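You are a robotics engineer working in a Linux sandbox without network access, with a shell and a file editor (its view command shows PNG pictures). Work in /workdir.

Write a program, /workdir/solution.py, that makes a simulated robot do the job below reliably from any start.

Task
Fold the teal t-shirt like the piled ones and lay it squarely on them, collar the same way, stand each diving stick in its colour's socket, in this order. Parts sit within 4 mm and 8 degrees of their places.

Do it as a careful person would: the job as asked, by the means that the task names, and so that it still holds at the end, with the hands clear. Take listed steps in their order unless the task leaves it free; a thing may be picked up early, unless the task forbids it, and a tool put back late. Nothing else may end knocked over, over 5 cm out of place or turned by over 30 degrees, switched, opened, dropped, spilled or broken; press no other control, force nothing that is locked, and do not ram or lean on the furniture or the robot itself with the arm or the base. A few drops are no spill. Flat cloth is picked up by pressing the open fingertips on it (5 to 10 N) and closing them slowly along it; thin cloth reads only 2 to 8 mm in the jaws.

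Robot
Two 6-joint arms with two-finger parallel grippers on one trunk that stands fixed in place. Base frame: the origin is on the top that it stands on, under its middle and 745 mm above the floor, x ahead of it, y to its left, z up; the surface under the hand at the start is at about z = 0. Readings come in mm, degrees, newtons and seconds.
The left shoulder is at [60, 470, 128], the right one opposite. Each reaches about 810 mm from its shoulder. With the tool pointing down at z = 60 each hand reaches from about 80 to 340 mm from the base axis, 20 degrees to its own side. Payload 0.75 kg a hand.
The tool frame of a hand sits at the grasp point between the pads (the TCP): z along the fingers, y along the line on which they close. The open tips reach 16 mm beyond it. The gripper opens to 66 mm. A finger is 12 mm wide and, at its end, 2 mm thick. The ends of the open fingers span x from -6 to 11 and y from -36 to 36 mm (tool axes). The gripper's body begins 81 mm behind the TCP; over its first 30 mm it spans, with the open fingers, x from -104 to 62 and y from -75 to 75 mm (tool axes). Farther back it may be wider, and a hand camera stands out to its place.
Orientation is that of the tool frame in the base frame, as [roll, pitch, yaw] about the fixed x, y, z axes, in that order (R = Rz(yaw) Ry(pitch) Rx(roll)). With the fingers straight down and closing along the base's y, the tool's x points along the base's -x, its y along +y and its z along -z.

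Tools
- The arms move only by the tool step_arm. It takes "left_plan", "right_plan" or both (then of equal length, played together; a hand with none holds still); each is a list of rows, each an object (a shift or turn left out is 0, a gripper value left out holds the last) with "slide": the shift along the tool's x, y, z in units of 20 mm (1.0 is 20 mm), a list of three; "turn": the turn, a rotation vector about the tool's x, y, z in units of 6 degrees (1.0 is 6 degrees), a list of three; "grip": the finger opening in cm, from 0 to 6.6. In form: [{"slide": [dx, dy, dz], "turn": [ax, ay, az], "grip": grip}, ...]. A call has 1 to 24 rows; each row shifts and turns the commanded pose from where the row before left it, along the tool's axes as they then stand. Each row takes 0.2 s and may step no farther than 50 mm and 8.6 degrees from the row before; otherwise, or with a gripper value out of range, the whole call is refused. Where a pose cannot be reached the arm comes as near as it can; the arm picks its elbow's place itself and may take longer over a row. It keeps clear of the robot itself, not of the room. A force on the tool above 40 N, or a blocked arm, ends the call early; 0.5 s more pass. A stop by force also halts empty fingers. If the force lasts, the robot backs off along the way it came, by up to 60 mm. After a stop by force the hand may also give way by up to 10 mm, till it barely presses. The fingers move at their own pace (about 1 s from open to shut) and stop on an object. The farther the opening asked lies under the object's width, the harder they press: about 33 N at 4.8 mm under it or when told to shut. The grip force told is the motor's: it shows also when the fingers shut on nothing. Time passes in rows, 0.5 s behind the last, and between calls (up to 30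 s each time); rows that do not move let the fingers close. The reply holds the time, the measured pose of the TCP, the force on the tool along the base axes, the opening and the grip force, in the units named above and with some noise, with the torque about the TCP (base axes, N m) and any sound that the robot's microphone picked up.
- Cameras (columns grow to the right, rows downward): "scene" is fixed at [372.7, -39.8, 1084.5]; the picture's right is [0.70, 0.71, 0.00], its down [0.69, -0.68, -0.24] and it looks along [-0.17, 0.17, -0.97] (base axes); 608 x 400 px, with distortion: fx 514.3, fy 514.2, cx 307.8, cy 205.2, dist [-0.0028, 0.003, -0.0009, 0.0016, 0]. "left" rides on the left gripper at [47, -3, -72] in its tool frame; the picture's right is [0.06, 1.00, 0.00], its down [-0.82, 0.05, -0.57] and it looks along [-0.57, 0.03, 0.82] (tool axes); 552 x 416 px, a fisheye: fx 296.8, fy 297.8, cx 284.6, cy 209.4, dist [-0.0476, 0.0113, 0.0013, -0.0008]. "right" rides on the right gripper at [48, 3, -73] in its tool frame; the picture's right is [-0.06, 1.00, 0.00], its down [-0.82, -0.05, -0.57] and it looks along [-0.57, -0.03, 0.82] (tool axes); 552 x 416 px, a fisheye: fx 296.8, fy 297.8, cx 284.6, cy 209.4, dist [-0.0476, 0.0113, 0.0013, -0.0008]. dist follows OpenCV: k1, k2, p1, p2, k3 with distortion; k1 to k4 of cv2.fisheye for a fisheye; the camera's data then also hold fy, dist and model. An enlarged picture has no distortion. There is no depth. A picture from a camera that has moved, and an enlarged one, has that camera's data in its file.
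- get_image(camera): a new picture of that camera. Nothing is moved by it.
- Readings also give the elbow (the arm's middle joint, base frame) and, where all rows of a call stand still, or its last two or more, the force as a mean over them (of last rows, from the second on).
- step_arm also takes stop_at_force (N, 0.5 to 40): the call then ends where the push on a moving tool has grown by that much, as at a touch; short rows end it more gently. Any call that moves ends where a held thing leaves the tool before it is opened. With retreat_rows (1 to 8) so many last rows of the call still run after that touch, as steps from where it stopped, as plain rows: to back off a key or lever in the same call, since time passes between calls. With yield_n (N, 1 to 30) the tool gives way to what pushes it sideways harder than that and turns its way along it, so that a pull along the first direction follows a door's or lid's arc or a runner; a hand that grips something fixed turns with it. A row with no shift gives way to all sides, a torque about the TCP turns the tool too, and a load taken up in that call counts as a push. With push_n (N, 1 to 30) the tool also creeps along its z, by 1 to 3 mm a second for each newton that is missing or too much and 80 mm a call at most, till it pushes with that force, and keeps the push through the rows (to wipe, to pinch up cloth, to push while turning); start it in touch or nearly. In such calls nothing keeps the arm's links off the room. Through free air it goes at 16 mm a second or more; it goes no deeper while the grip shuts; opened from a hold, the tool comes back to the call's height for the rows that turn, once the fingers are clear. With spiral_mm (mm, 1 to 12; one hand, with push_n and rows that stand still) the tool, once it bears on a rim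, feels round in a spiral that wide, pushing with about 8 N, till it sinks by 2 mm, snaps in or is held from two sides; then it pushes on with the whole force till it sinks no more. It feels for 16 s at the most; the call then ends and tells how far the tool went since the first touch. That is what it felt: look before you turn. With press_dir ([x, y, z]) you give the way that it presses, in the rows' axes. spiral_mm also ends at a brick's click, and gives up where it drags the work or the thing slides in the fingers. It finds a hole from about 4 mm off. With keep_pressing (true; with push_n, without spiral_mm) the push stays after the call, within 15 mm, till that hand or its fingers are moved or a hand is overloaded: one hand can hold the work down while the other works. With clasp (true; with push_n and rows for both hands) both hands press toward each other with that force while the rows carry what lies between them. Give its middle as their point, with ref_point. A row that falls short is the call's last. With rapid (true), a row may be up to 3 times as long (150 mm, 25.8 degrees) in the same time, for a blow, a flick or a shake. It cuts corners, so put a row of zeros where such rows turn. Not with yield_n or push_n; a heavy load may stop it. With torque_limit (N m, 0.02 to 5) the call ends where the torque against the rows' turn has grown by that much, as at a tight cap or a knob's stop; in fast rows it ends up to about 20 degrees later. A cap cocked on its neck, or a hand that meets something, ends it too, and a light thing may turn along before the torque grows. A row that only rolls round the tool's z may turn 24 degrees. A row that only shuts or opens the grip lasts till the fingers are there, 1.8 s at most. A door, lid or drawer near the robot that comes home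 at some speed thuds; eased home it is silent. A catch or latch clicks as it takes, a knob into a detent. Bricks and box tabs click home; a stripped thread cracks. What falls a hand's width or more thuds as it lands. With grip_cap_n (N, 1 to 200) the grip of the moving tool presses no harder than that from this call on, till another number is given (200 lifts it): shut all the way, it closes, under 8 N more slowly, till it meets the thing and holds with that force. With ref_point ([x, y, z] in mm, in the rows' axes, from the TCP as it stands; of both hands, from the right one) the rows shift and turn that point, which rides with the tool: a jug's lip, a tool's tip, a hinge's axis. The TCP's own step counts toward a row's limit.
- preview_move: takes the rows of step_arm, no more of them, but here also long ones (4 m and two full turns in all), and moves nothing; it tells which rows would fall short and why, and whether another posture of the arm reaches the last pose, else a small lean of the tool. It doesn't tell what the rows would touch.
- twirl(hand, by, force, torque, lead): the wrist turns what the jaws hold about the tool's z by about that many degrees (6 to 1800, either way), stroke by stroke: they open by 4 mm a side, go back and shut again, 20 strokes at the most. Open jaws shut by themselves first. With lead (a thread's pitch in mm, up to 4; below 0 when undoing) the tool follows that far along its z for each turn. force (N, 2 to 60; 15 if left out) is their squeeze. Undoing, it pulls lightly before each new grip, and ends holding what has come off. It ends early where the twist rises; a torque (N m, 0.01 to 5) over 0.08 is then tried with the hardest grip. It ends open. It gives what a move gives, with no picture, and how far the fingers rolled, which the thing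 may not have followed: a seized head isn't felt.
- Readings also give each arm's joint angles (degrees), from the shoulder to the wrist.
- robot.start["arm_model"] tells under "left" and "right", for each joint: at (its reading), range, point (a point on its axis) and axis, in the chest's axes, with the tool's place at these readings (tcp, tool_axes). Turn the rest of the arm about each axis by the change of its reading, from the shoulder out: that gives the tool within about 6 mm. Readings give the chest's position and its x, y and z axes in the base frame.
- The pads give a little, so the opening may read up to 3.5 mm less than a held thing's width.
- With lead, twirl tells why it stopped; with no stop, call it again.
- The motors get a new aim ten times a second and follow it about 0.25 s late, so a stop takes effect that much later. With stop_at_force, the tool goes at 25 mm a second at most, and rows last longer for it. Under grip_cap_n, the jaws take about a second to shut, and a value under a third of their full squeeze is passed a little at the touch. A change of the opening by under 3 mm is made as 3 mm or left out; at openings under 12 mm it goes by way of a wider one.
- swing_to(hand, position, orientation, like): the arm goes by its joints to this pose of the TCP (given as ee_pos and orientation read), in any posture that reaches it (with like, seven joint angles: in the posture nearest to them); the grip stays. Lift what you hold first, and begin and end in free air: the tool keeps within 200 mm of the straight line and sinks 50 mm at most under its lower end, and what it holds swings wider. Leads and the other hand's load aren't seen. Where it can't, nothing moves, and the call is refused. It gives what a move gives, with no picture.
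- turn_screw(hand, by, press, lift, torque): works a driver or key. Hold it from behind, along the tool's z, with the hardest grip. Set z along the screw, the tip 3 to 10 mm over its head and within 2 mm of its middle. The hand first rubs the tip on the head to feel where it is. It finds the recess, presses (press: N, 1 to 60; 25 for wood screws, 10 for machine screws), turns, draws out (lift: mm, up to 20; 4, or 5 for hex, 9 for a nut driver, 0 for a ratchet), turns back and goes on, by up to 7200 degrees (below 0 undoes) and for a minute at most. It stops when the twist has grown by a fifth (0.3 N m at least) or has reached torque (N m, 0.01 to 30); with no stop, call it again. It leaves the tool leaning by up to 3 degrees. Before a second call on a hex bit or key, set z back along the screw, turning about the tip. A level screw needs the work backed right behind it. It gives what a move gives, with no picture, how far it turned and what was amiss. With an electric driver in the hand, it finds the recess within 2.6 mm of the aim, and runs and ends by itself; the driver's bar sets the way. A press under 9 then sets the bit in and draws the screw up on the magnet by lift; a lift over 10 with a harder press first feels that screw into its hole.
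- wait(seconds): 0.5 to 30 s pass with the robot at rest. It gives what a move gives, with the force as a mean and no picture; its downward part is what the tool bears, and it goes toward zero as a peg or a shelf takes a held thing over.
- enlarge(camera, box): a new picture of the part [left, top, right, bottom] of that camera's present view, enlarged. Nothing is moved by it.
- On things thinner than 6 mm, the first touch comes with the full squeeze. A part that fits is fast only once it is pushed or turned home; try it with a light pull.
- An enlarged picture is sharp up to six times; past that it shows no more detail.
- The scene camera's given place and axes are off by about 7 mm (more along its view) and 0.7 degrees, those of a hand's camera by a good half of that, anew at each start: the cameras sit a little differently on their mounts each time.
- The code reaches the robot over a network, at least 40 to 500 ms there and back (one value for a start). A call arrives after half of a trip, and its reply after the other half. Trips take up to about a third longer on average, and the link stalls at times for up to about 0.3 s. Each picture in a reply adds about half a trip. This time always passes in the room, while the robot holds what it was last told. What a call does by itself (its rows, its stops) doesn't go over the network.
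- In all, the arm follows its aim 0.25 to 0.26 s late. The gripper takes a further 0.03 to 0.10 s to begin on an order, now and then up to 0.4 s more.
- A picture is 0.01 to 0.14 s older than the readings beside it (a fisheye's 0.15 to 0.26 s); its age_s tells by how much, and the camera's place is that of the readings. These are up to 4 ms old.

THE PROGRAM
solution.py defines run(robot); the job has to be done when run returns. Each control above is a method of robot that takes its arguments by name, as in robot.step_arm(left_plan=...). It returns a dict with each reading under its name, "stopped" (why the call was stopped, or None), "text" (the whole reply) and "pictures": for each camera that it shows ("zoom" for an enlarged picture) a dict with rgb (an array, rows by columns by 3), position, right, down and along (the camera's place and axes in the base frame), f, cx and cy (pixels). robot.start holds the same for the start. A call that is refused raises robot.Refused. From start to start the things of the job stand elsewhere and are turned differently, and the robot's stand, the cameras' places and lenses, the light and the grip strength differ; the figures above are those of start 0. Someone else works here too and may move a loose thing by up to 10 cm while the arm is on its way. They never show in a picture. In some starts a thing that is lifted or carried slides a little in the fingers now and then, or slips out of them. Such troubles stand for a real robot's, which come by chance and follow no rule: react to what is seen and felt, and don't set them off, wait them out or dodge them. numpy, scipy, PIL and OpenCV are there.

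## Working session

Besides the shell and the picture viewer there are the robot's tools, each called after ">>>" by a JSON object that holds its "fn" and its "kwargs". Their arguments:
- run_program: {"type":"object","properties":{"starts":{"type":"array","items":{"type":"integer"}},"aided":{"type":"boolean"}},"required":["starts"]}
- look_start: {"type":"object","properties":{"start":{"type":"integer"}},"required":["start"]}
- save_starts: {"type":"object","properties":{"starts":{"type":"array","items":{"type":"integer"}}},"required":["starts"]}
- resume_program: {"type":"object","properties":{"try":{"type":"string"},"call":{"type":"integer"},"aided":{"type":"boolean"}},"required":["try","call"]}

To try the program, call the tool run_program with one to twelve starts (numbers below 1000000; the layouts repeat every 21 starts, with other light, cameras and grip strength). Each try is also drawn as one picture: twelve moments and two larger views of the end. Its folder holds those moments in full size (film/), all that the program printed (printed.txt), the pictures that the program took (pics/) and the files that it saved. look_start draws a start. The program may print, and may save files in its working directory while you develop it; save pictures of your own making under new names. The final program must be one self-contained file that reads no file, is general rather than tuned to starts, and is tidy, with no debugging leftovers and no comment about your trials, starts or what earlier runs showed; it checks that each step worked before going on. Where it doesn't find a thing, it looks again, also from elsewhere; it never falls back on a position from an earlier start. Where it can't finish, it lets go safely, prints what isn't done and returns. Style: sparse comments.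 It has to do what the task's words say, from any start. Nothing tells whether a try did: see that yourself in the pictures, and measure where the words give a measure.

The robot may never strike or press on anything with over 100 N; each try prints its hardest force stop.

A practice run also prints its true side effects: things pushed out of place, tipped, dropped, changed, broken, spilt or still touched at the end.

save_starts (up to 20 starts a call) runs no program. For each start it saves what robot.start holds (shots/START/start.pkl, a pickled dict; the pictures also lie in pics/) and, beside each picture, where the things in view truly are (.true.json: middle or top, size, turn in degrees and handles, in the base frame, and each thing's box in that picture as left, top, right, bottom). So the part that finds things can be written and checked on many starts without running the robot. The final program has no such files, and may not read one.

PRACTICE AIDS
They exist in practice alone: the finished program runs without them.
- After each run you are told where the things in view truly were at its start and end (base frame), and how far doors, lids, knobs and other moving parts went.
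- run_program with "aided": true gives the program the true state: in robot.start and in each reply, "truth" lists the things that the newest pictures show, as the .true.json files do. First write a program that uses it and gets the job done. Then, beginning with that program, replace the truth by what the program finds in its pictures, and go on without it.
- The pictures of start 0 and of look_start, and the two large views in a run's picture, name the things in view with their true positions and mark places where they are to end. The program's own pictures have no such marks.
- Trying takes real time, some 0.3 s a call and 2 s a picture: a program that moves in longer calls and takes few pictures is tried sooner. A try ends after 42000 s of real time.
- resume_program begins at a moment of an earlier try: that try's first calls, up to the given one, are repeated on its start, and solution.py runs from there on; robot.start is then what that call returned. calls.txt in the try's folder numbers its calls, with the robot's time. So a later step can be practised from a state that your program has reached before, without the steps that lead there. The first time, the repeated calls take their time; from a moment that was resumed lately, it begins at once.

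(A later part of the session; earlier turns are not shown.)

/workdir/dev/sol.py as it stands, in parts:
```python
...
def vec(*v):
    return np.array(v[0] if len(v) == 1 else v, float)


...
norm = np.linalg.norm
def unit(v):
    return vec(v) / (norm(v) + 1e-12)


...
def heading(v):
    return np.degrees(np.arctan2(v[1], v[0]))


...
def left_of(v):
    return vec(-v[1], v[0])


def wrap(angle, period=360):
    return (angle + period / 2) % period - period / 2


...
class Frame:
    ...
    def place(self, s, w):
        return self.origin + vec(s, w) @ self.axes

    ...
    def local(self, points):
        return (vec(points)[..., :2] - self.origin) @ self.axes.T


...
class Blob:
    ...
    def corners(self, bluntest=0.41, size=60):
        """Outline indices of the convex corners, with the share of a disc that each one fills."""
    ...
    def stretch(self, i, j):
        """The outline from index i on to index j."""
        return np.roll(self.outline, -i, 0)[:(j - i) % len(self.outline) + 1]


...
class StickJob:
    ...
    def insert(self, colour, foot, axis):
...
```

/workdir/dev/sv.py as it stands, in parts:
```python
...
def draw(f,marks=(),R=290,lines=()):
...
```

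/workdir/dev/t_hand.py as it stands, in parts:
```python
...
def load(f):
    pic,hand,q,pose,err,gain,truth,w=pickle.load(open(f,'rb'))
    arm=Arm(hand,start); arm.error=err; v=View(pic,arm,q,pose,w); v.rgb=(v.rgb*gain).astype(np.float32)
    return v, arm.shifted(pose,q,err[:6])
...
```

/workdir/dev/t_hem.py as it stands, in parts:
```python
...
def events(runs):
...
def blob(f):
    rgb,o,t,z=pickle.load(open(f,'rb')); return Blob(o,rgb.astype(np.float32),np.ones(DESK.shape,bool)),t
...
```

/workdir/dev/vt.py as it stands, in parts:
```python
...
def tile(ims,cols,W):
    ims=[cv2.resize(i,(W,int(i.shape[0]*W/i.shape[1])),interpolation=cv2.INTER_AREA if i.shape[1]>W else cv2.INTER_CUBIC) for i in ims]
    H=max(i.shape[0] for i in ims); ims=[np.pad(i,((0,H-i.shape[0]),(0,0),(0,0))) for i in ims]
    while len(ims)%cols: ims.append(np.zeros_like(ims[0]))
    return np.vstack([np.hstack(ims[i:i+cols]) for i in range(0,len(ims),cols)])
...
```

View /tmp/a.png

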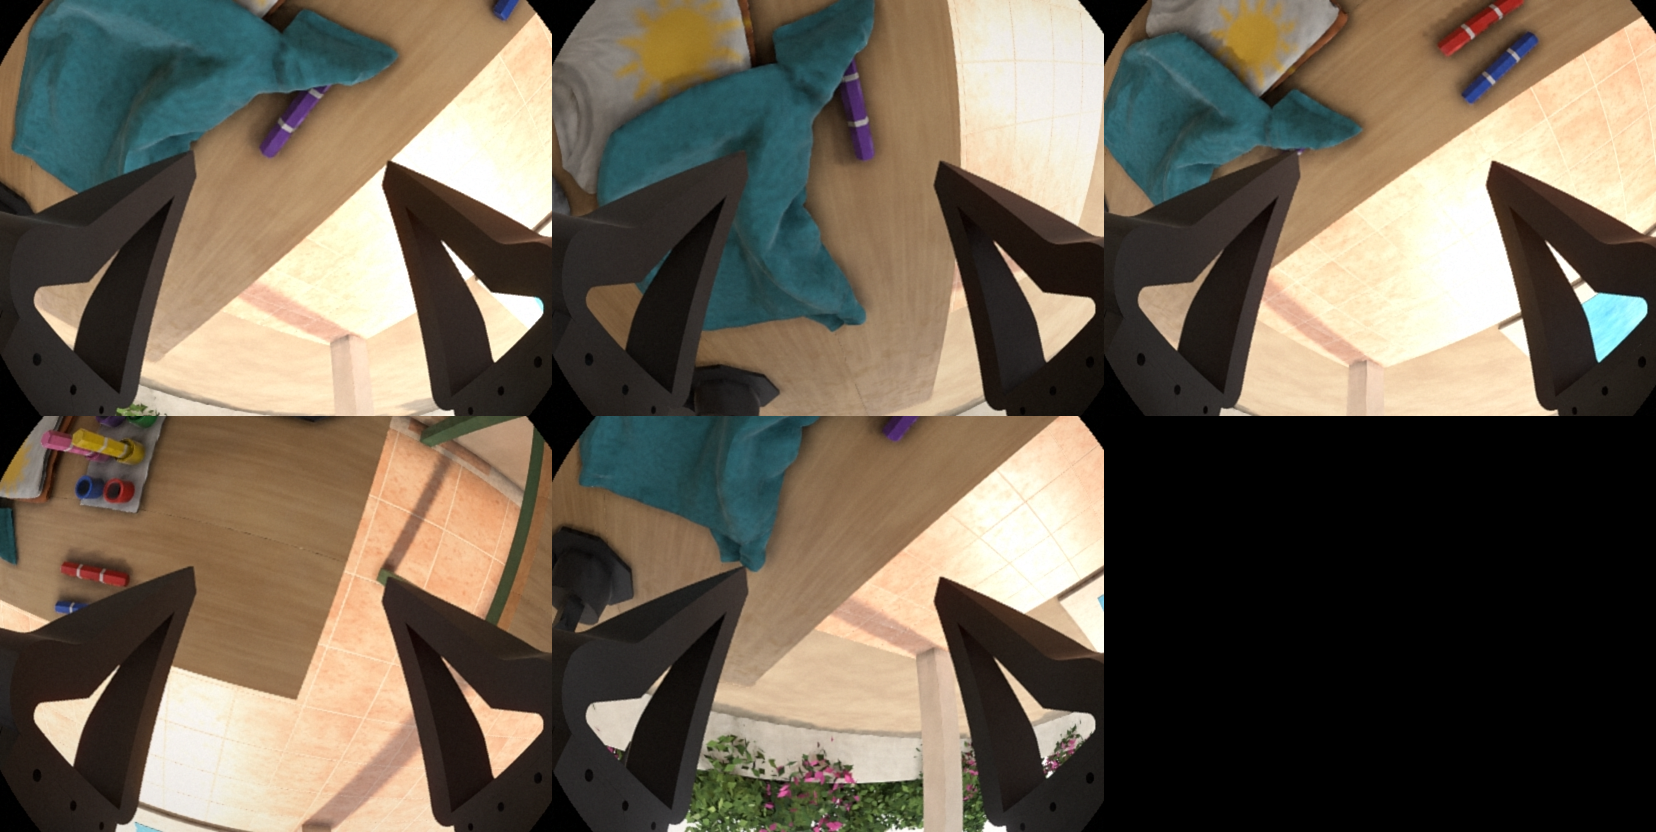

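```bash
cd /workdir/dev; cat t_hem.py; cat t_tail.py; cat ed.py; grep -h -B3 "has been moved" ../runs/023_start{199,201,205,206}/log.txt | grep -E 'hover|DRAW|DIAG' | cut -c1-170
```

```text
import sys,re,glob,ast,pickle; sys.path.insert(0,'/workdir/dev')
from sv import *
import sol
def events(runs):
  for run in runs:
    for d in sorted(glob.glob(f'/workdir/runs/{run}_start*')):
        L=open(d+'/log.txt').read().split('\n'); f=prev=None; last=None; lane=slant=None
        for i,l in enumerate(L):
            m=re.search(r'\] (lane|slant|bed) (\[.*?\]) (\S+)',l)
            if m: G[m[1]]=Frame(ast.literal_eval(m[2]),float(m[3]))
            m=re.search(r'\] pile (\[.*?\]) (\S+) (\S+)',l)
            if m: c,a,ln=vec(ast.literal_eval(m[1])),float(m[2]),float(m[3]); G['pile']=Frame(c+bearing(a)*(ln/2+5-PILE_LENGTH),a)
            if '] survey' in l and '] pile' not in L[i+1]: prev,f=f,f'{d}/s{int(l[1:].split()[0]):03d}.pkl'
            m=re.search(r'\] (DRAW OUT|DIAGONAL|HEM|FETCH|UPSET|FOLD|TROUBLE|ATTEMPT)',l)
            if m:
                yield last,m[1],prev,f,dict(G),l
                last=m[1]
G={}
def blob(f):
    rgb,o,t,z=pickle.load(open(f,'rb')); return Blob(o,rgb.astype(np.float32),np.ones(DESK.shape,bool)),t
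if __name__=='__main__':
    ims=[]
    for a,b,prev,f,g,l in events(['023']):
        if a=='DIAGONAL' and b=='DRAW OUT': ims.append(draw(f,R=290))
    print(len(ims)); cv2.imwrite('/tmp/o.png',tile(ims,8,240))
from t_hem import *
rows=[]; ev=list(events(['015','016','018','021','022','023'])); n={}
for i,(a,b,prev,f,g,l) in enumerate(ev):
    if b!='DIAGONAL' or ev[i+1][1]=='UPSET' or ev[i+1][3]==f or ev[i+1][3].split('/')[3]!=f.split('/')[3]: continue
    m=[vec(ast.literal_eval(x)) for x in re.findall(r'\[-?[\d.]+, -?[\d.]+\]',l)]
    key=f.split('/')[3]; n[key]=n.get(key,0)+1
    rgb,o,t,z=read(f)[:4]; t2=read(ev[i+1][3])[2]
    if not t or not t2: continue
    c=vec(t['own_corners']); c2=vec(t2['own_corners']); o2=read(ev[i+1][3])[1]
    if norm(vec(t['neck'][:2])-m[0])>85: continue
    sun=(coloured(rgb.astype(np.float32),'yellow')&DESK.fill(o)).sum()*4
    exposed=norm(c2[0,:2]-c2[1,:2])>235 and max(norm(o2-q[:2],axis=1).min() for q in c2[:2])<20
    rows.append((key,n[key],f,m,c,sun,exposed,ev[i+1][1],ev[i+1][3],g))
pickle.dump(rows,open('/tmp/tails.pkl','wb'))
for name,sel in (('first',lambda r:r[1]==1),('later down',lambda r:r[1]>1 and r[5]<200),('later up',lambda r:r[1]>1 and r[5]>=200)):
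    R=[r for r in rows if sel(r)]; print(name,len(R),'exposed',sum(r[6] for r in R),'accepted',sum(r[6] and r[7]!='DRAW OUT' for r in R),'false acc',sum(not r[6] and r[7]!='DRAW OUT' for r in R))
ims=[]
for r in [r for r in rows if not r[6]][:30]+[r for r in rows if r[6]][::5][:18]:
    rgb,o,t,z=read(r[2])[:4]; p=r[3][1]; g=np.stack(np.meshgrid(np.arange(-140,60,1.),np.arange(-50,190,1.),indexing='ij'),-1)+p
    im=(cv2.remap(rgb,((g-DESK.low)/2).astype(np.float32)[...,::-1].copy(),None,cv2.INTER_CUBIC)[...,::-1]*1.5).clip(0,255).astype(np.uint8).copy()
    for q,col in zip(r[4][:2],[(255,0,0),(255,255,255)]): cv2.circle(im,(int(q[1]-p[1]+50),int(q[0]-p[0]+140)),5,col,2); cv2.putText(im,str(int(q[2])),(int(q[1]-p[1]+58),int(q[0]-p[0]+140)),0,.4,col,1)
    cv2.drawMarker(im,(50,140),(255,0,255),0,10,1); cv2.putText(im,f"{r[0][9:]}.{r[1]} {'ok' if r[6] else 'BAD'}{' up' if r[5]>=200 else ''}",(2,14),0,.5,(0,0,255),2); ims.append(im)
cv2.imwrite('/tmp/o.png',tile(ims,8,240))
def sub(f,a,b):
    s=open('/workdir/dev/src/'+f).read(); assert s.count(a)==1,(f,a,s.count(a)); open('/workdir/dev/src/'+f,'w').write(s.replace(a,b))
def cut(f,a,b,new):
    s=open('/workdir/dev/src/'+f).read(); i=s.index(a); j=s.index(b,i) if b else len(s); open('/workdir/dev/src/'+f,'w').write(s[:i]+new+s[j:])
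A,B,C,D,E,F,Z='a_core.py b_marks.py c_sight.py d_cloth.py e_shirt.py f_sticks.py z_main.py'.split()
[86 t=151.8 r=1742]   hover right [0.4, 67.7, -82.7] edge off 4.0 shift [2.6, -1.6]
[88 t=155.1 r=1750]   hover left [30.2, 52.6, -51.2] edge off -32.781395 shift [-5.0, -12.0]
[132 t=236.4 r=2006]   hover right [-0.5, 66.2, -98.2] edge off 2.0 shift [-2.0, 0.7]
[134 t=240.1 r=2015]   hover left [26.8, 46.9, -37.8] edge off -34.375195 shift [2.7, -9.3]
[156 t=281.6 r=2451]   hover right [-11.4, 65.4, -79.6] edge off 2.0 shift [-1.0, -1.7]
[158 t=285.4 r=2463]   hover left [29.0, 48.8, -41.5] edge off -39.544193 shift [10.7, -5.1]
[180 t=326.1 r=2999]   hover right [-10.4, 67.7, -64.1] edge off 2.0 shift [0.3, -0.8]
[182 t=329.5 r=3009]   hover left [28.2, 63.9, -49.3] edge off -39.544193 shift [-12.0, -23.3]
[438 t=828.9 r=11238]   hover right [-4.5, 65.5, -90.4] edge off 2.8 shift [0.9, 0.1]
[440 t=832.3 r=11250]   hover left [29.2, 63.4, -56.2] edge off -29.162796 shift [-17.0, -22.5]
[462 t=870.2 r=11685]   hover right [-4.2, 64.7, -86.0] edge off -2.0 shift [2.0, 6.7]
[464 t=873.6 r=11693]   hover left [8.8, 54.8, -20.4] edge off -32.781395 shift [-0.3, -13.0]
[93 t=199.3 r=1574]   hover right [-0.4, 59.9, -97.2] edge off -2.0 shift [-2.0, 0.0]
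[95 t=203.4 r=1586]   hover left [32.5, 60.0, -55.1] edge off -30.0 shift [23.3, 3.0]
[119 t=251.2 r=2105]   hover right [-0.2, 60.0, -89.1] edge off -2.0 shift [-2.0, -1.0]
[121 t=255.1 r=2116]   hover left [28.5, 70.1, -57.6] edge off -31.575195 shift [10.3, -4.6]
```

```bash
cd /workdir/dev; python t_tail.py; cat > /tmp/t2.py <<'E'
import sys; sys.path.insert(0,'/workdir/dev')
from t_hem import *
rows=pickle.load(open('/tmp/tails.pkl','rb'))
ims=[]
for r in rows:
    if r[5]>=200: ims+= [draw(r[2],R=290),draw(r[8],R=290)]; print(r[0],r[1],r[5],r[6],r[7])
cv2.imwrite('/tmp/o.png',tile(ims[:40],8,240))
E
python /tmp/t2.py
```

```text
first 71 exposed 65 accepted 62 false acc 4
later down 41 exposed 24 accepted 22 false acc 8
later up 3 exposed 1 accepted 1 false acc 1
023_start199 6 3160 False FETCH
023_start202 3 388 False DRAW OUT
023_start204 2 1976 True HEM
```

View /tmp/o.png

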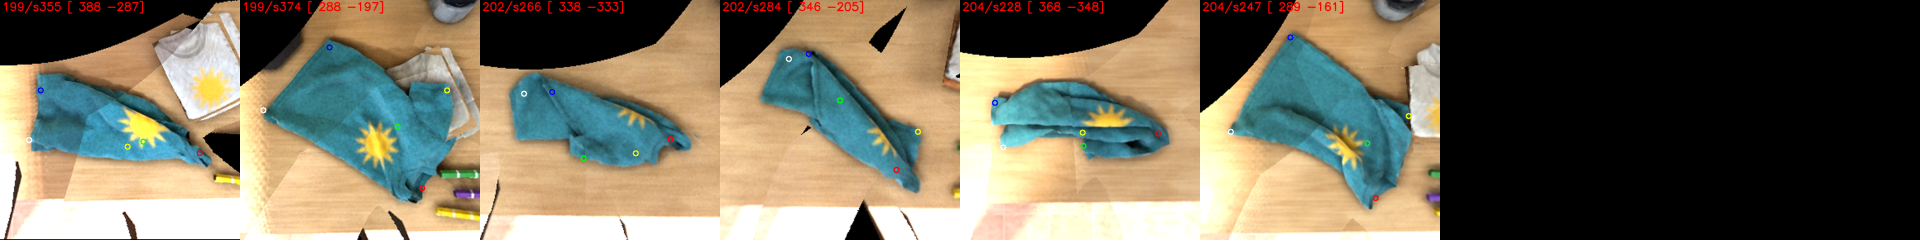

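```bash
cd /workdir/dev; cat > /tmp/t3.py <<'E'
import sys; sys.path.insert(0,'/workdir/dev')
from t_hem import *
import itertools
ev=list(events(['015','016','018','021','022','023']))
out=[]
for a,b,prev,f,g,l in ev:
    if a!='DIAGONAL' or b in('UPSET',) or f==prev or 'slant' not in g: continue
    try: sh,t=blob(f)
    except Exception as e: continue
    if not t: continue
    c=vec(t['own_corners'])[:,:2]; sl=g['slant']
    for (i,first),(j,second) in itertools.permutations(sh.corners(),2):
        e=sh.stretch(i,j); ch=e[-1]-e[0]; bend=np.abs((e-e[0])@left_of(unit(ch))).max()
        if 190<norm(ch)<350 and bend<60 and norm(e[-1]-sl.place(-15,0))<110:
            good=min(max(norm(e[0]-c[k]),norm(e[-1]-c[1-k])) for k in (0,1))
            out.append((f[14:],good,norm(ch),bend,wrap(heading(ch)+90-(sl.angle-26)),wrap(heading(ch)+90-g['lane'].angle),norm(e[-1]-sl.place(-15,0)),first,second,sh.area,*sl.local(e[0]),b))
for name,sel in (('good',lambda r:r[1]<40),('bad',lambda r:r[1]>=40)):
    R=[r for r in out if sel(r)]; X=vec([r[1:-1] for r in R]); print(name,len(R))
    print(np.percentile(X,[0,3,10,50,90,97,100],axis=0).round(2).tolist().__repr__().replace('], ',']\n'))
for r in out:
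    if r[1]>=40 and 215<r[2]<335 and r[3]<50 and r[9]>60000: print(r[0],np.round(r[1:-1],2).tolist(),r[-1])
print()
for r in out:
    if r[1]<40 and r[-1]=='DRAW OUT': print(r[0],np.round(r[1:-1],2).tolist(),r[-1])
pickle.dump(out,open('/tmp/hems.pkl','wb'))
E
python /tmp/t3.py
```

```text
good 96
[[0.97, 203.47, 2.38, -14.04, 5.08, 2.28, 0.2, 0.21, 42732.0, -0.79, 144.98]
[3.31, 256.46, 3.68, -2.81, 8.95, 6.16, 0.3, 0.22, 66401.2, 29.85, 225.1]
[6.34, 277.65, 4.62, 0.37, 13.35, 7.91, 0.31, 0.24, 76504.0, 59.95, 239.9]
[11.19, 293.34, 9.7, 4.33, 33.66, 14.41, 0.32, 0.28, 85128.0, 93.17, 259.19]
[19.15, 302.65, 18.41, 11.69, 53.74, 23.55, 0.34, 0.34, 92514.0, 110.88, 269.41]
[23.77, 306.51, 23.75, 17.76, 60.86, 27.05, 0.37, 0.36, 104482.6, 133.57, 277.61]
[39.92, 307.49, 57.7, 24.36, 63.55, 48.58, 0.41, 0.38, 112716.0, 142.83, 284.29]]
bad 46
[[47.91, 192.57, 5.34, -34.79, -3.96, 3.13, 0.22, 0.21, 35884.0, -38.35, 141.57]
[50.83, 197.58, 7.08, -32.58, 5.51, 6.31, 0.27, 0.22, 47773.8, -8.7, 168.84]
[61.77, 207.08, 8.3, -7.77, 11.62, 11.0, 0.3, 0.25, 56046.0, 18.29, 185.87]
[275.33, 259.33, 31.26, 7.84, 45.14, 19.01, 0.34, 0.31, 85208.0, 70.1, 252.34]
[428.23, 319.28, 46.08, 18.16, 71.02, 70.07, 0.4, 0.37, 100752.0, 167.38, 292.4]
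[439.72, 323.53, 49.26, 24.33, 74.35, 78.59, 0.41, 0.4, 102447.2, 237.51, 297.22]
[465.67, 329.64, 51.87, 36.66, 78.39, 85.54, 0.41, 0.41, 102604.0, 252.04, 297.96]]
015_start101/s075.pkl [194.86, 252.02, 41.04, -34.79, 9.21, 70.07, 0.33, 0.3, 70484.0, 176.52, 187.0] HEM
015_start101/s075.pkl [270.75, 329.64, 45.67, -32.76, 11.24, 70.07, 0.35, 0.3, 70484.0, 238.37, 235.01] HEM
015_start101/s174.pkl [298.51, 227.86, 36.23, 15.54, 59.54, 81.01, 0.37, 0.31, 102604.0, 68.75, 293.11] HEM
015_start101/s174.pkl [301.77, 314.6, 47.45, 12.55, 56.55, 16.64, 0.37, 0.25, 102604.0, 68.75, 293.11] HEM
015_start101/s299.pkl [156.35, 320.28, 36.77, 9.77, 53.77, 16.63, 0.33, 0.27, 85104.0, 79.63, 291.68] HEM
015_start101/s299.pkl [91.65, 235.06, 21.29, 5.75, 49.75, 16.63, 0.41, 0.27, 85104.0, 71.46, 204.7] HEM
015_start94/s081.pkl [58.85, 258.47, 5.34, 1.54, 37.54, 68.9, 0.3, 0.22, 60900.0, 158.24, 254.32] HEM
015_start96/s081.pkl [64.69, 256.72, 7.06, 6.7, 42.7, 64.62, 0.31, 0.29, 63292.0, 134.34, 246.03] HEM
016_start108/s086.pkl [128.94, 255.53, 35.64, 3.94, 37.94, 12.58, 0.38, 0.27, 90092.0, 78.91, 224.42] HEM
016_start108/s186.pkl [434.72, 226.38, 19.28, 14.08, 48.08, 17.06, 0.4, 0.34, 92620.0, 22.89, 206.92] TROUBLE
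016_start108/s186.pkl [434.72, 302.67, 42.71, 3.98, 37.98, 17.06, 0.39, 0.34, 92620.0, 89.61, 266.02] TROUBLE
016_start116/s163.pkl [316.07, 316.36, 43.69, -26.46, 7.54, 85.54, 0.36, 0.38, 86588.0, 235.92, 278.31] TROUBLE
023_start191/s305.pkl [398.81, 298.16, 46.48, 8.39, 16.39, 32.47, 0.32, 0.38, 92688.0, 83.73, 252.86] FETCH
023_start191/s540.pkl [262.82, 264.44, 42.46, 7.1, 15.1, 3.13, 0.4, 0.28, 90324.0, 67.99, 251.83] TROUBLE
023_start192/s164.pkl [361.98, 271.93, 12.77, -0.25, 53.75, 9.24, 0.36, 0.22, 63252.0, 96.52, 246.85] HEM
023_start192/s217.pkl [396.2, 313.92, 36.78, 11.75, 65.75, 27.2, 0.34, 0.35, 94440.0, 73.44, 279.45] DRAW OUT
023_start192/s217.pkl [417.31, 219.16, 11.64, 21.41, 75.41, 27.2, 0.38, 0.35, 94440.0, 13.69, 193.65] DRAW OUT
023_start192/s313.pkl [414.28, 286.68, 16.9, 0.53, 54.53, 15.55, 0.38, 0.33, 79748.0, 112.2, 243.79] HEM
023_start192/s452.pkl [276.0, 217.34, 30.13, 17.95, 71.95, 69.86, 0.32, 0.38, 86628.0, 33.17, 282.77] DRAW OUT
023_start192/s452.pkl [279.03, 300.17, 32.09, 17.38, 71.38, 14.37, 0.32, 0.29, 86628.0, 33.17, 282.77] DRAW OUT
023_start192/s481.pkl [250.31, 242.43, 41.26, 18.38, 72.38, 43.17, 0.3, 0.34, 85208.0, 3.81, 281.35] TROUBLE
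023_start192/s481.pkl [274.67, 289.11, 25.39, 24.39, 78.39, 13.14, 0.3, 0.34, 85208.0, 3.81, 281.35] TROUBLE
023_start198/s270.pkl [310.2, 320.64, 29.28, -11.96, -3.96, 18.75, 0.3, 0.29, 61752.0, 184.02, 234.16] FETCH
023_start198/s315.pkl [262.09, 268.58, 49.37, 5.7, 13.7, 23.0, 0.27, 0.36, 100752.0, 56.36, 259.18] HEM
023_start204/s406.pkl [418.47, 255.71, 15.47, 8.88, 42.88, 16.81, 0.38, 0.26, 83400.0, 57.82, 227.74] HEM
023_start205/s264.pkl [138.8, 250.76, 16.59, 1.0, 12.0, 5.49, 0.4, 0.3, 60272.0, 86.5, 224.07] HEM
023_start205/s351.pkl [82.44, 299.77, 20.53, 1.01, 12.01, 7.83, 0.31, 0.34, 73448.0, 115.27, 264.76] HEM
023_start206/s164.pkl [47.91, 297.67, 38.12, 2.27, 56.27, 23.39, 0.31, 0.35, 74744.0, 123.69, 258.74] HEM
023_start206/s302.pkl [298.03, 238.4, 32.65, 15.65, 69.65, 74.08, 0.3, 0.36, 94476.0, 66.1, 297.96] DRAW OUT
023_start206/s302.pkl [311.28, 318.28, 49.05, 11.45, 65.45, 10.19, 0.3, 0.24, 94476.0, 66.1, 297.96] DRAW OUT
023_start206/s331.pkl [104.9, 310.28, 33.75, 6.19, 60.19, 15.93, 0.31, 0.3, 80400.0, 94.46, 276.57] DRAW OUT
023_start206/s421.pkl [423.29, 321.58, 37.62, 3.86, 57.86, 19.28, 0.38, 0.32, 102156.0, 108.11, 278.68] HEM
023_start206/s421.pkl [442.42, 223.58, 8.95, 13.54, 67.54, 19.28, 0.38, 0.32, 102156.0, 35.13, 199.14] HEM
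023_start208/s248.pkl [49.51, 260.19, 17.41, 12.28, 22.28, 11.81, 0.34, 0.31, 93056.0, 55.06, 244.45] HEM
023_start208/s390.pkl [53.27, 300.12, 13.57, 5.2, 15.2, 25.15, 0.33, 0.29, 81624.0, 103.84, 258.6] HEM

021_start164/s076.pkl [9.12, 303.13, 15.55, 5.8, 59.8, 14.59, 0.33, 0.3, 86044.0, 93.94, 270.52] DRAW OUT
023_start192/s076.pkl [16.71, 301.13, 11.93, 6.6, 60.6, 22.5, 0.32, 0.34, 89576.0, 88.78, 261.85] DRAW OUT
023_start192/s251.pkl [8.45, 303.18, 12.63, 9.55, 63.55, 16.1, 0.32, 0.32, 108056.0, 74.57, 275.1] DRAW OUT
023_start192/s284.pkl [9.08, 302.78, 10.85, 8.76, 62.76, 10.96, 0.3, 0.3, 103472.0, 79.43, 279.28] DRAW OUT
023_start206/s079.pkl [18.38, 296.35, 20.61, 8.3, 62.3, 21.02, 0.33, 0.35, 87992.0, 80.34, 261.95] DRAW OUT
023_start206/s215.pkl [33.91, 203.47, 57.7, -0.06, 53.94, 48.58, 0.38, 0.36, 42732.0, 104.87, 144.98] DRAW OUT
```

```bash
cd /workdir/runs; for k in 189 191 192 194 198 199 201 202 204 205 206 208; do echo "== $k L$((k%21))"; grep -m1 '\] pile' 023_start$k/log.txt | cut -d']' -f2-3 | cut -c1-50;  grep -E '\] (lane|slant)' 023_start$k/log.txt | cut -d']' -f2-; done; cat /workdir/dev/t_fetch.py | head -20; grep -c FETCH 023_start*/log.txt | tr '\n' ' '
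```

```text
== 189 L0
 pile [178.2, 188.5] -11.8 210.9 177.5 {'name': 'f
 lane [100.0, -160.0] 0.0 edge 562.0 [214, 161, 183, 67, 52, 57, 172, 89, 110, 79, 30, 35]
 slant [320.0, -365.0] 65.0 [115, 109, 208, 195, 105, 53, 88, 56, 78, 58, 36, 111]
== 191 L2
 pile [228.0, -50.5] -14.7 210.9 178.9 {'name': 'f
 lane [170.0, -350.0] 21.0 edge 560.0 [20, 3, -9, 8, 3, -9, 39, -28, 23, 36, 127, 56]
 slant [260.0, -440.0] 55.0 [29, 25, 134, 25, 131, 34, 53, 53, 50, 41, 51, 34]
== 192 L3
 pile [206.3, 81.0] 3.6 210.8 175.7 {'name': 'fold
 lane [110.0, -200.0] 0.0 edge 504.0 [173, 82, 105, 29, -18, -11, 104, 34, -25, 54, 58, 45]
 slant [350.0, -305.0] 80.0 [230, 80, 79, 75, 114, 32, 83, 69, 20, 30, 28, 166]
== 194 L5
 pile [215.6, 88.1] 23.0 212.8 179.8 {'name': 'fol
 lane [160.0, -270.0] 24.0 edge 574.0 [137, 129, 71, 98, 55, 20, 58, 63, 54, 52, 65, 40]
 slant [365.0, -350.0] 70.0 [127, 65, 106, 60, 124, 80, 88, 55, 74, 44, 45, 160]
== 198 L9
 pile [220.3, -27.8] -8.5 210.6 176.7 {'name': 'fo
 lane [170.0, -340.0] 21.0 edge 564.0 [30, 12, 1, 16, 11, -5, 43, -9, 30, 40, 119, 56]
 slant [275.0, -425.0] 55.0 [32, 39, 158, 21, 119, 49, 67, 42, 45, 49, 51, 51]
== 199 L10
 pile [251.6, -70.1] 25.4 212.3 181.1 {'name': 'fo
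 lane [170.0, -350.0] 21.0 edge 566.0 [20, 3, -9, 8, 2, -3, 45, -10, 16, 21, 127, 56]
 slant [275.0, -440.0] 60.0 [53, 51, 59, 15, 151, 28, 33, 73, 38, 40, 48, 50]
== 201 L12
 pile [211.0, -78.5] 19.3 213.3 180.2 {'name': 'fo
 lane [170.0, -320.0] 18.0 edge 564.0 [50, 19, -18, 12, 12, -9, 49, -24, -2, 47, 102, 63]
 slant [260.0, -455.0] 65.0 [81, 24, 69, 7, 184, -7, 3, 118, 12, 35, 44, 36]
== 202 L13
 pile [196.2, 129.1] -10.3 211.2 177.4 {'name': 'f
 lane [110.0, -170.0] 0.0 edge 562.0 [202, 109, 172, 53, 39, 47, 162, 41, 66, 70, 33, 45]
 slant [290.0, -395.0] 60.0 [79, 95, 187, 158, 109, 43, 78, 54, 63, 54, 38, 73]
== 204 L15
 pile [261.9, 125.7] 6.7 211.5 175.6 {'name': 'fol
 lane [110.0, -170.0] 0.0 edge 564.0 [240, 147, 172, 53, 39, 49, 164, 43, 102, 52, 33, 45]
 slant [305.0, -380.0] 60.0 [80, 107, 90, 118, 99, 58, 93, 41, 86, 37, 38, 91]
== 205 L16
 pile [231.3, 9.1] -16.5 208.6 176.6 {'name': 'fol
 lane [170.0, -320.0] 18.0 edge 564.0 [50, 19, 20, 12, 12, -9, 49, 9, 2, 47, 102, 63]
 slant [260.0, -440.0] 55.0 [29, 63, 149, 86, 131, 34, 53, 57, 38, 44, 50, 34]
== 206 L17
 pile [100.6, 191.9] 6.2 211.0 176.1 {'name': 'fol
 lane [90.0, -160.0] 0.0 edge 504.0 [215, 165, 184, 73, 47, 9, 124, 100, 142, 91, 36, 25]
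 slant [365.0, -305.0] 80.0 [220, 117, 188, 193, 119, 47, 86, 54, 91, 53, 28, 180]
== 208 L19
 pile [227.9, 23.5] 17.4 209.6 176.5 {'name': 'fol
 lane [160.0, -310.0] 24.0 edge 564.0 [60, 55, 32, 67, 23, 10, 48, 26, 28, 37, 99, 40]
 slant [305.0, -410.0] 60.0 [58, 40, 107, 29, 128, 58, 63, 41, 61, 47, 50, 84]
from t_hem import *
ims=[]; 
for a,b,prev,f,g,l in events(['023']):
    if b=='FETCH' or a=='FETCH':
        m=[vec(ast.literal_eval(x)) for x in re.findall(r'\[-?[\d.]+, -?[\d.]+\]',l)]
        marks=[m[0],m[0]+m[1]] if b=='FETCH' else m[:2] if b=='HEM' else []
        P=g['pile'].places([(0,-94),(0,94),(229,94),(229,-94),(0,-94)])
        im=draw(f,marks,R=270,lines=[P]); cv2.putText(im,b,(5,525),0,1.1,(0,0,255),2); ims.append(im)
print(len(ims)); cv2.imwrite('/tmp/o.png',tile(ims[:32],8,240))
023_start189/log.txt:0 023_start191/log.txt:8 023_start192/log.txt:0 023_start194/log.txt:0 023_start198/log.txt:5 023_start199/log.txt:8 023_start201/log.txt:5 023_start202/log.txt:0 023_start204/log.txt:0 023_start205/log.txt:0 023_start206/log.txt:0 023_start208/log.txt:0 
```

```bash
cd /workdir/dev; python t_fetch.py
```

```text
40
```

View /tmp/o.png

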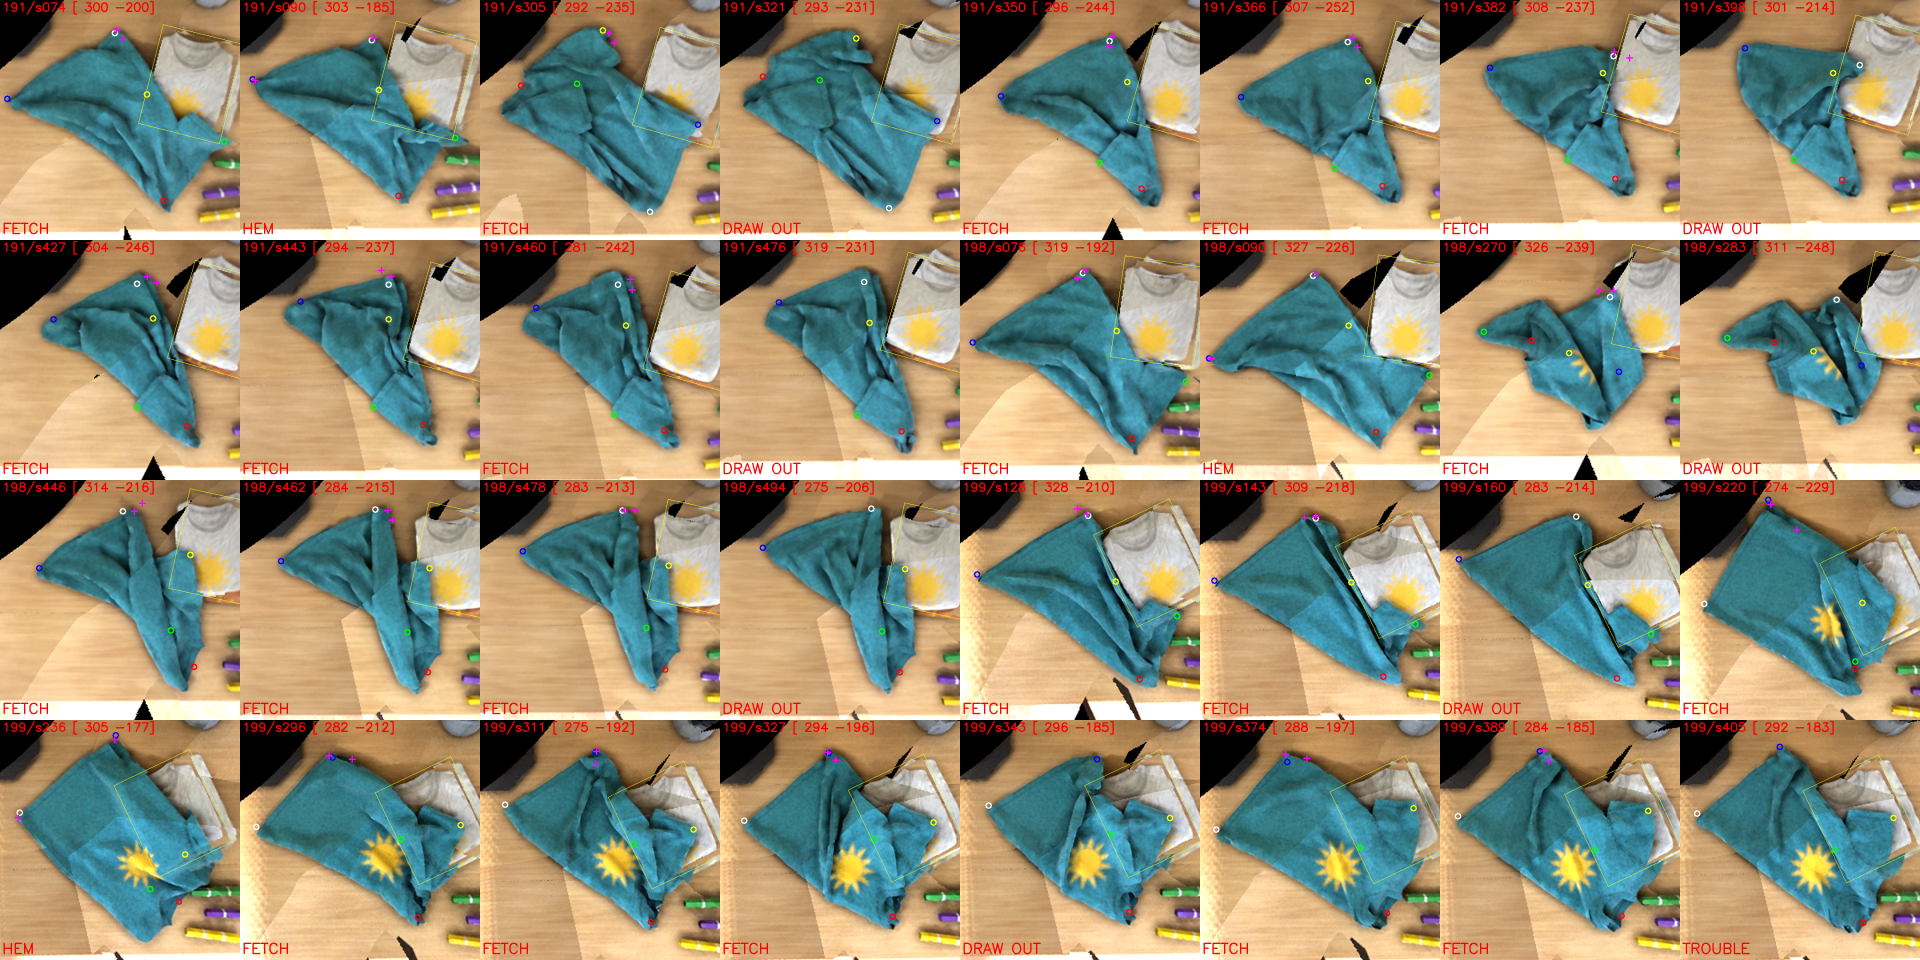

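```bash
cd /workdir/runs; grep -B4 -m2 'out of reach' 023_start201/log.txt | cut -c1-260; cd ../dev; cat fake3.py | cut -c1-220 | head -120
```

```text
[92 t=170.3 r=1475] collar None inf square 2.1 area 67544.0
[92 t=170.3 r=1475] HEM [153.5, -136.8] [163.7, -417.0] 280.4 half 129.2
[92 t=170.3 r=1475]   plan left cost 67.8 far 624 dips [70, 70, 70, 62, 56, 50, 44, 38, 30, 20, 5, 5, -9, -10, 5, 5, 19, 28, 35, 44, 50, 56, 62, 62, 62, 62] trail 0
[92 t=170.3 r=1476]   plan right cost 422.6 far 131 dips [55, 50, 62, 80, 80, 90, 90, 90, 70, 70, 50, 30, 30, 10, 30, 30, 30, 50, 70, 70, 90, 90, 90, 90, 90, 70] trail -20
[92 t=170.3 r=1476] UPSET the cloth lies out of reach
--
[100 t=181.2 r=1506]   any collar (array([347.34533368,  -5.38143285]), 53.82014132253701) 3.5028882
[100 t=181.2 r=1506] HEM [153.4, -137.9] [162.5, -415.5] 277.8 half 128.0
[100 t=181.2 r=1507]   plan left cost 68.6 far 623 dips [70, 70, 70, 62, 56, 50, 44, 38, 30, 20, 5, 5, -9, -10, 5, 5, 5, 19, 30, 38, 50, 56, 62, 62, 62, 62] trail 0
[100 t=181.2 r=1508]   plan right cost 430.1 far 130 dips [55, 50, 62, 80, 80, 90, 90, 90, 70, 70, 50, 30, 30, 10, 30, 30, 30, 50, 70, 70, 90, 90, 90, 90, 90, 70] trail -20
[100 t=181.2 r=1508] UPSET the cloth lies out of reach
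"""fake3.py K.. : dry run of the whole job with a staged polygon for the cloth"""
import sys,os,inspect; sys.path.insert(0,'/workdir/dev')
import sol; from sol import *
from fake2 import Fake
def go(k):
    d=f'/tmp/fake_start{k}'; os.system(f'rm -rf {d}'); os.makedirs(d); os.chdir(d); f=Fake(k); f.start['truth']=[]
    t=f.T['teal t-shirt']; c=vec(t['centre'][:2]); F=Frame(c,heading(vec(t['neck'][:2])-c))
    f.poly=F.places([(135,0),(60,80),(-60,100),(-120,60),(-120,-30),(-60,-80),(70,-70)]); f.cloth=lambda s:s.poly; f.folds=0
    sym=lambda h:h+[(s,-w) for s,w in h[::-1]]; neck=[(401,60),(410,49),(402,35),(395,20),(393,0.1)]
    def release(self,hands,opening,*a):
        st={x.function:x.frame for x in inspect.stack()}; job=st['run'].f_locals['shirt']
        if 'draw_out' in st: f.done=False; f.folds=0
        if 'draw_out' in st and hands==['left']: f.poly=Frame(job.rig.tips('left'),job.left.toward(job.rig.tips('left'))+180).places([(15,0),(-90,60),(-200,100),(-260,60),(-260,-30),(-200,-80),(-80,-50)])
        elif 'draw_out' in st: f.poly=job.bed.places([(15,0),(-200,65),(-410,75),(-440,-10),(-280,-55),(-275,-105),(-45,-50)])
        elif 'lay_by_diagonal' in st: f.poly=job.slant.places([(-22,0),(425,0),(440,170),(360,220),(330,160),(135,255)])
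        elif "fetch" in st: f.poly=f.poly+st["fetch"].f_locals["way"]*1.15
        elif 'lay_by_hem' in st: f.poly=Frame(job.lane.place(18,0),job.lane.angle).places(sym([(-18,150),(230,150),(221,192),(320,230),(357,150)]+neck))
        elif 'fold_in' in st:
            f.folds+=1; hem=f.folds>=2; sl=f.folds>=4
            if f.folds%2==0: f.poly=Frame(job.lane.place(18,0),job.lane.angle).places(sym([(-18,72 if hem else 150)]+([(387,88)] if sl else [(230,150),(221,192),(320,230),(357,150)])+neck))
        elif 'draw_over' in st: f.poly=f.poly+job.lane.axes[1]*35*((abs(job.lane.local(f.poly)[:,:1]-st['draw_over'].f_locals['s'])<150)|('fold_half' not in st))
        elif 'fold_half' in st: f.poly=Frame(job.lane.place(18,0),job.lane.angle).places(sym([(180,88),(387,88)]+neck))
        elif 'lay_on_pile' in st: f.poly=job.pile.places([(414-s,w) for s,w in sym([(188,92),(387,88)]+neck)]); f.done=True; f.sun=job.pile.place(150,0)
        old(self,hands,opening,*a)
    Hands.release=release; sol.face_up=lambda s:getattr(f,'done',False); StickJob.still_there=lambda *a:True
    gi=f.get_image; f.get_image=lambda camera:{'pictures':gi(camera)['pictures']}
    if 'sticks' not in sys.argv: StickJob.run=lambda s:None
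    else: ShirtJob.run=lambda s:None; f.cloth=None; ShirtJob.look=lambda s,x=None:type('B',(),{'views':[]})
    sol.run(f); print(k,'end',f.c['t'],getattr(f,'done',0),flush=True)
old=Hands.release
if __name__=='__main__':
    for k in [int(a) for a in sys.argv[1:] if a.isdigit()]: go(k)
```

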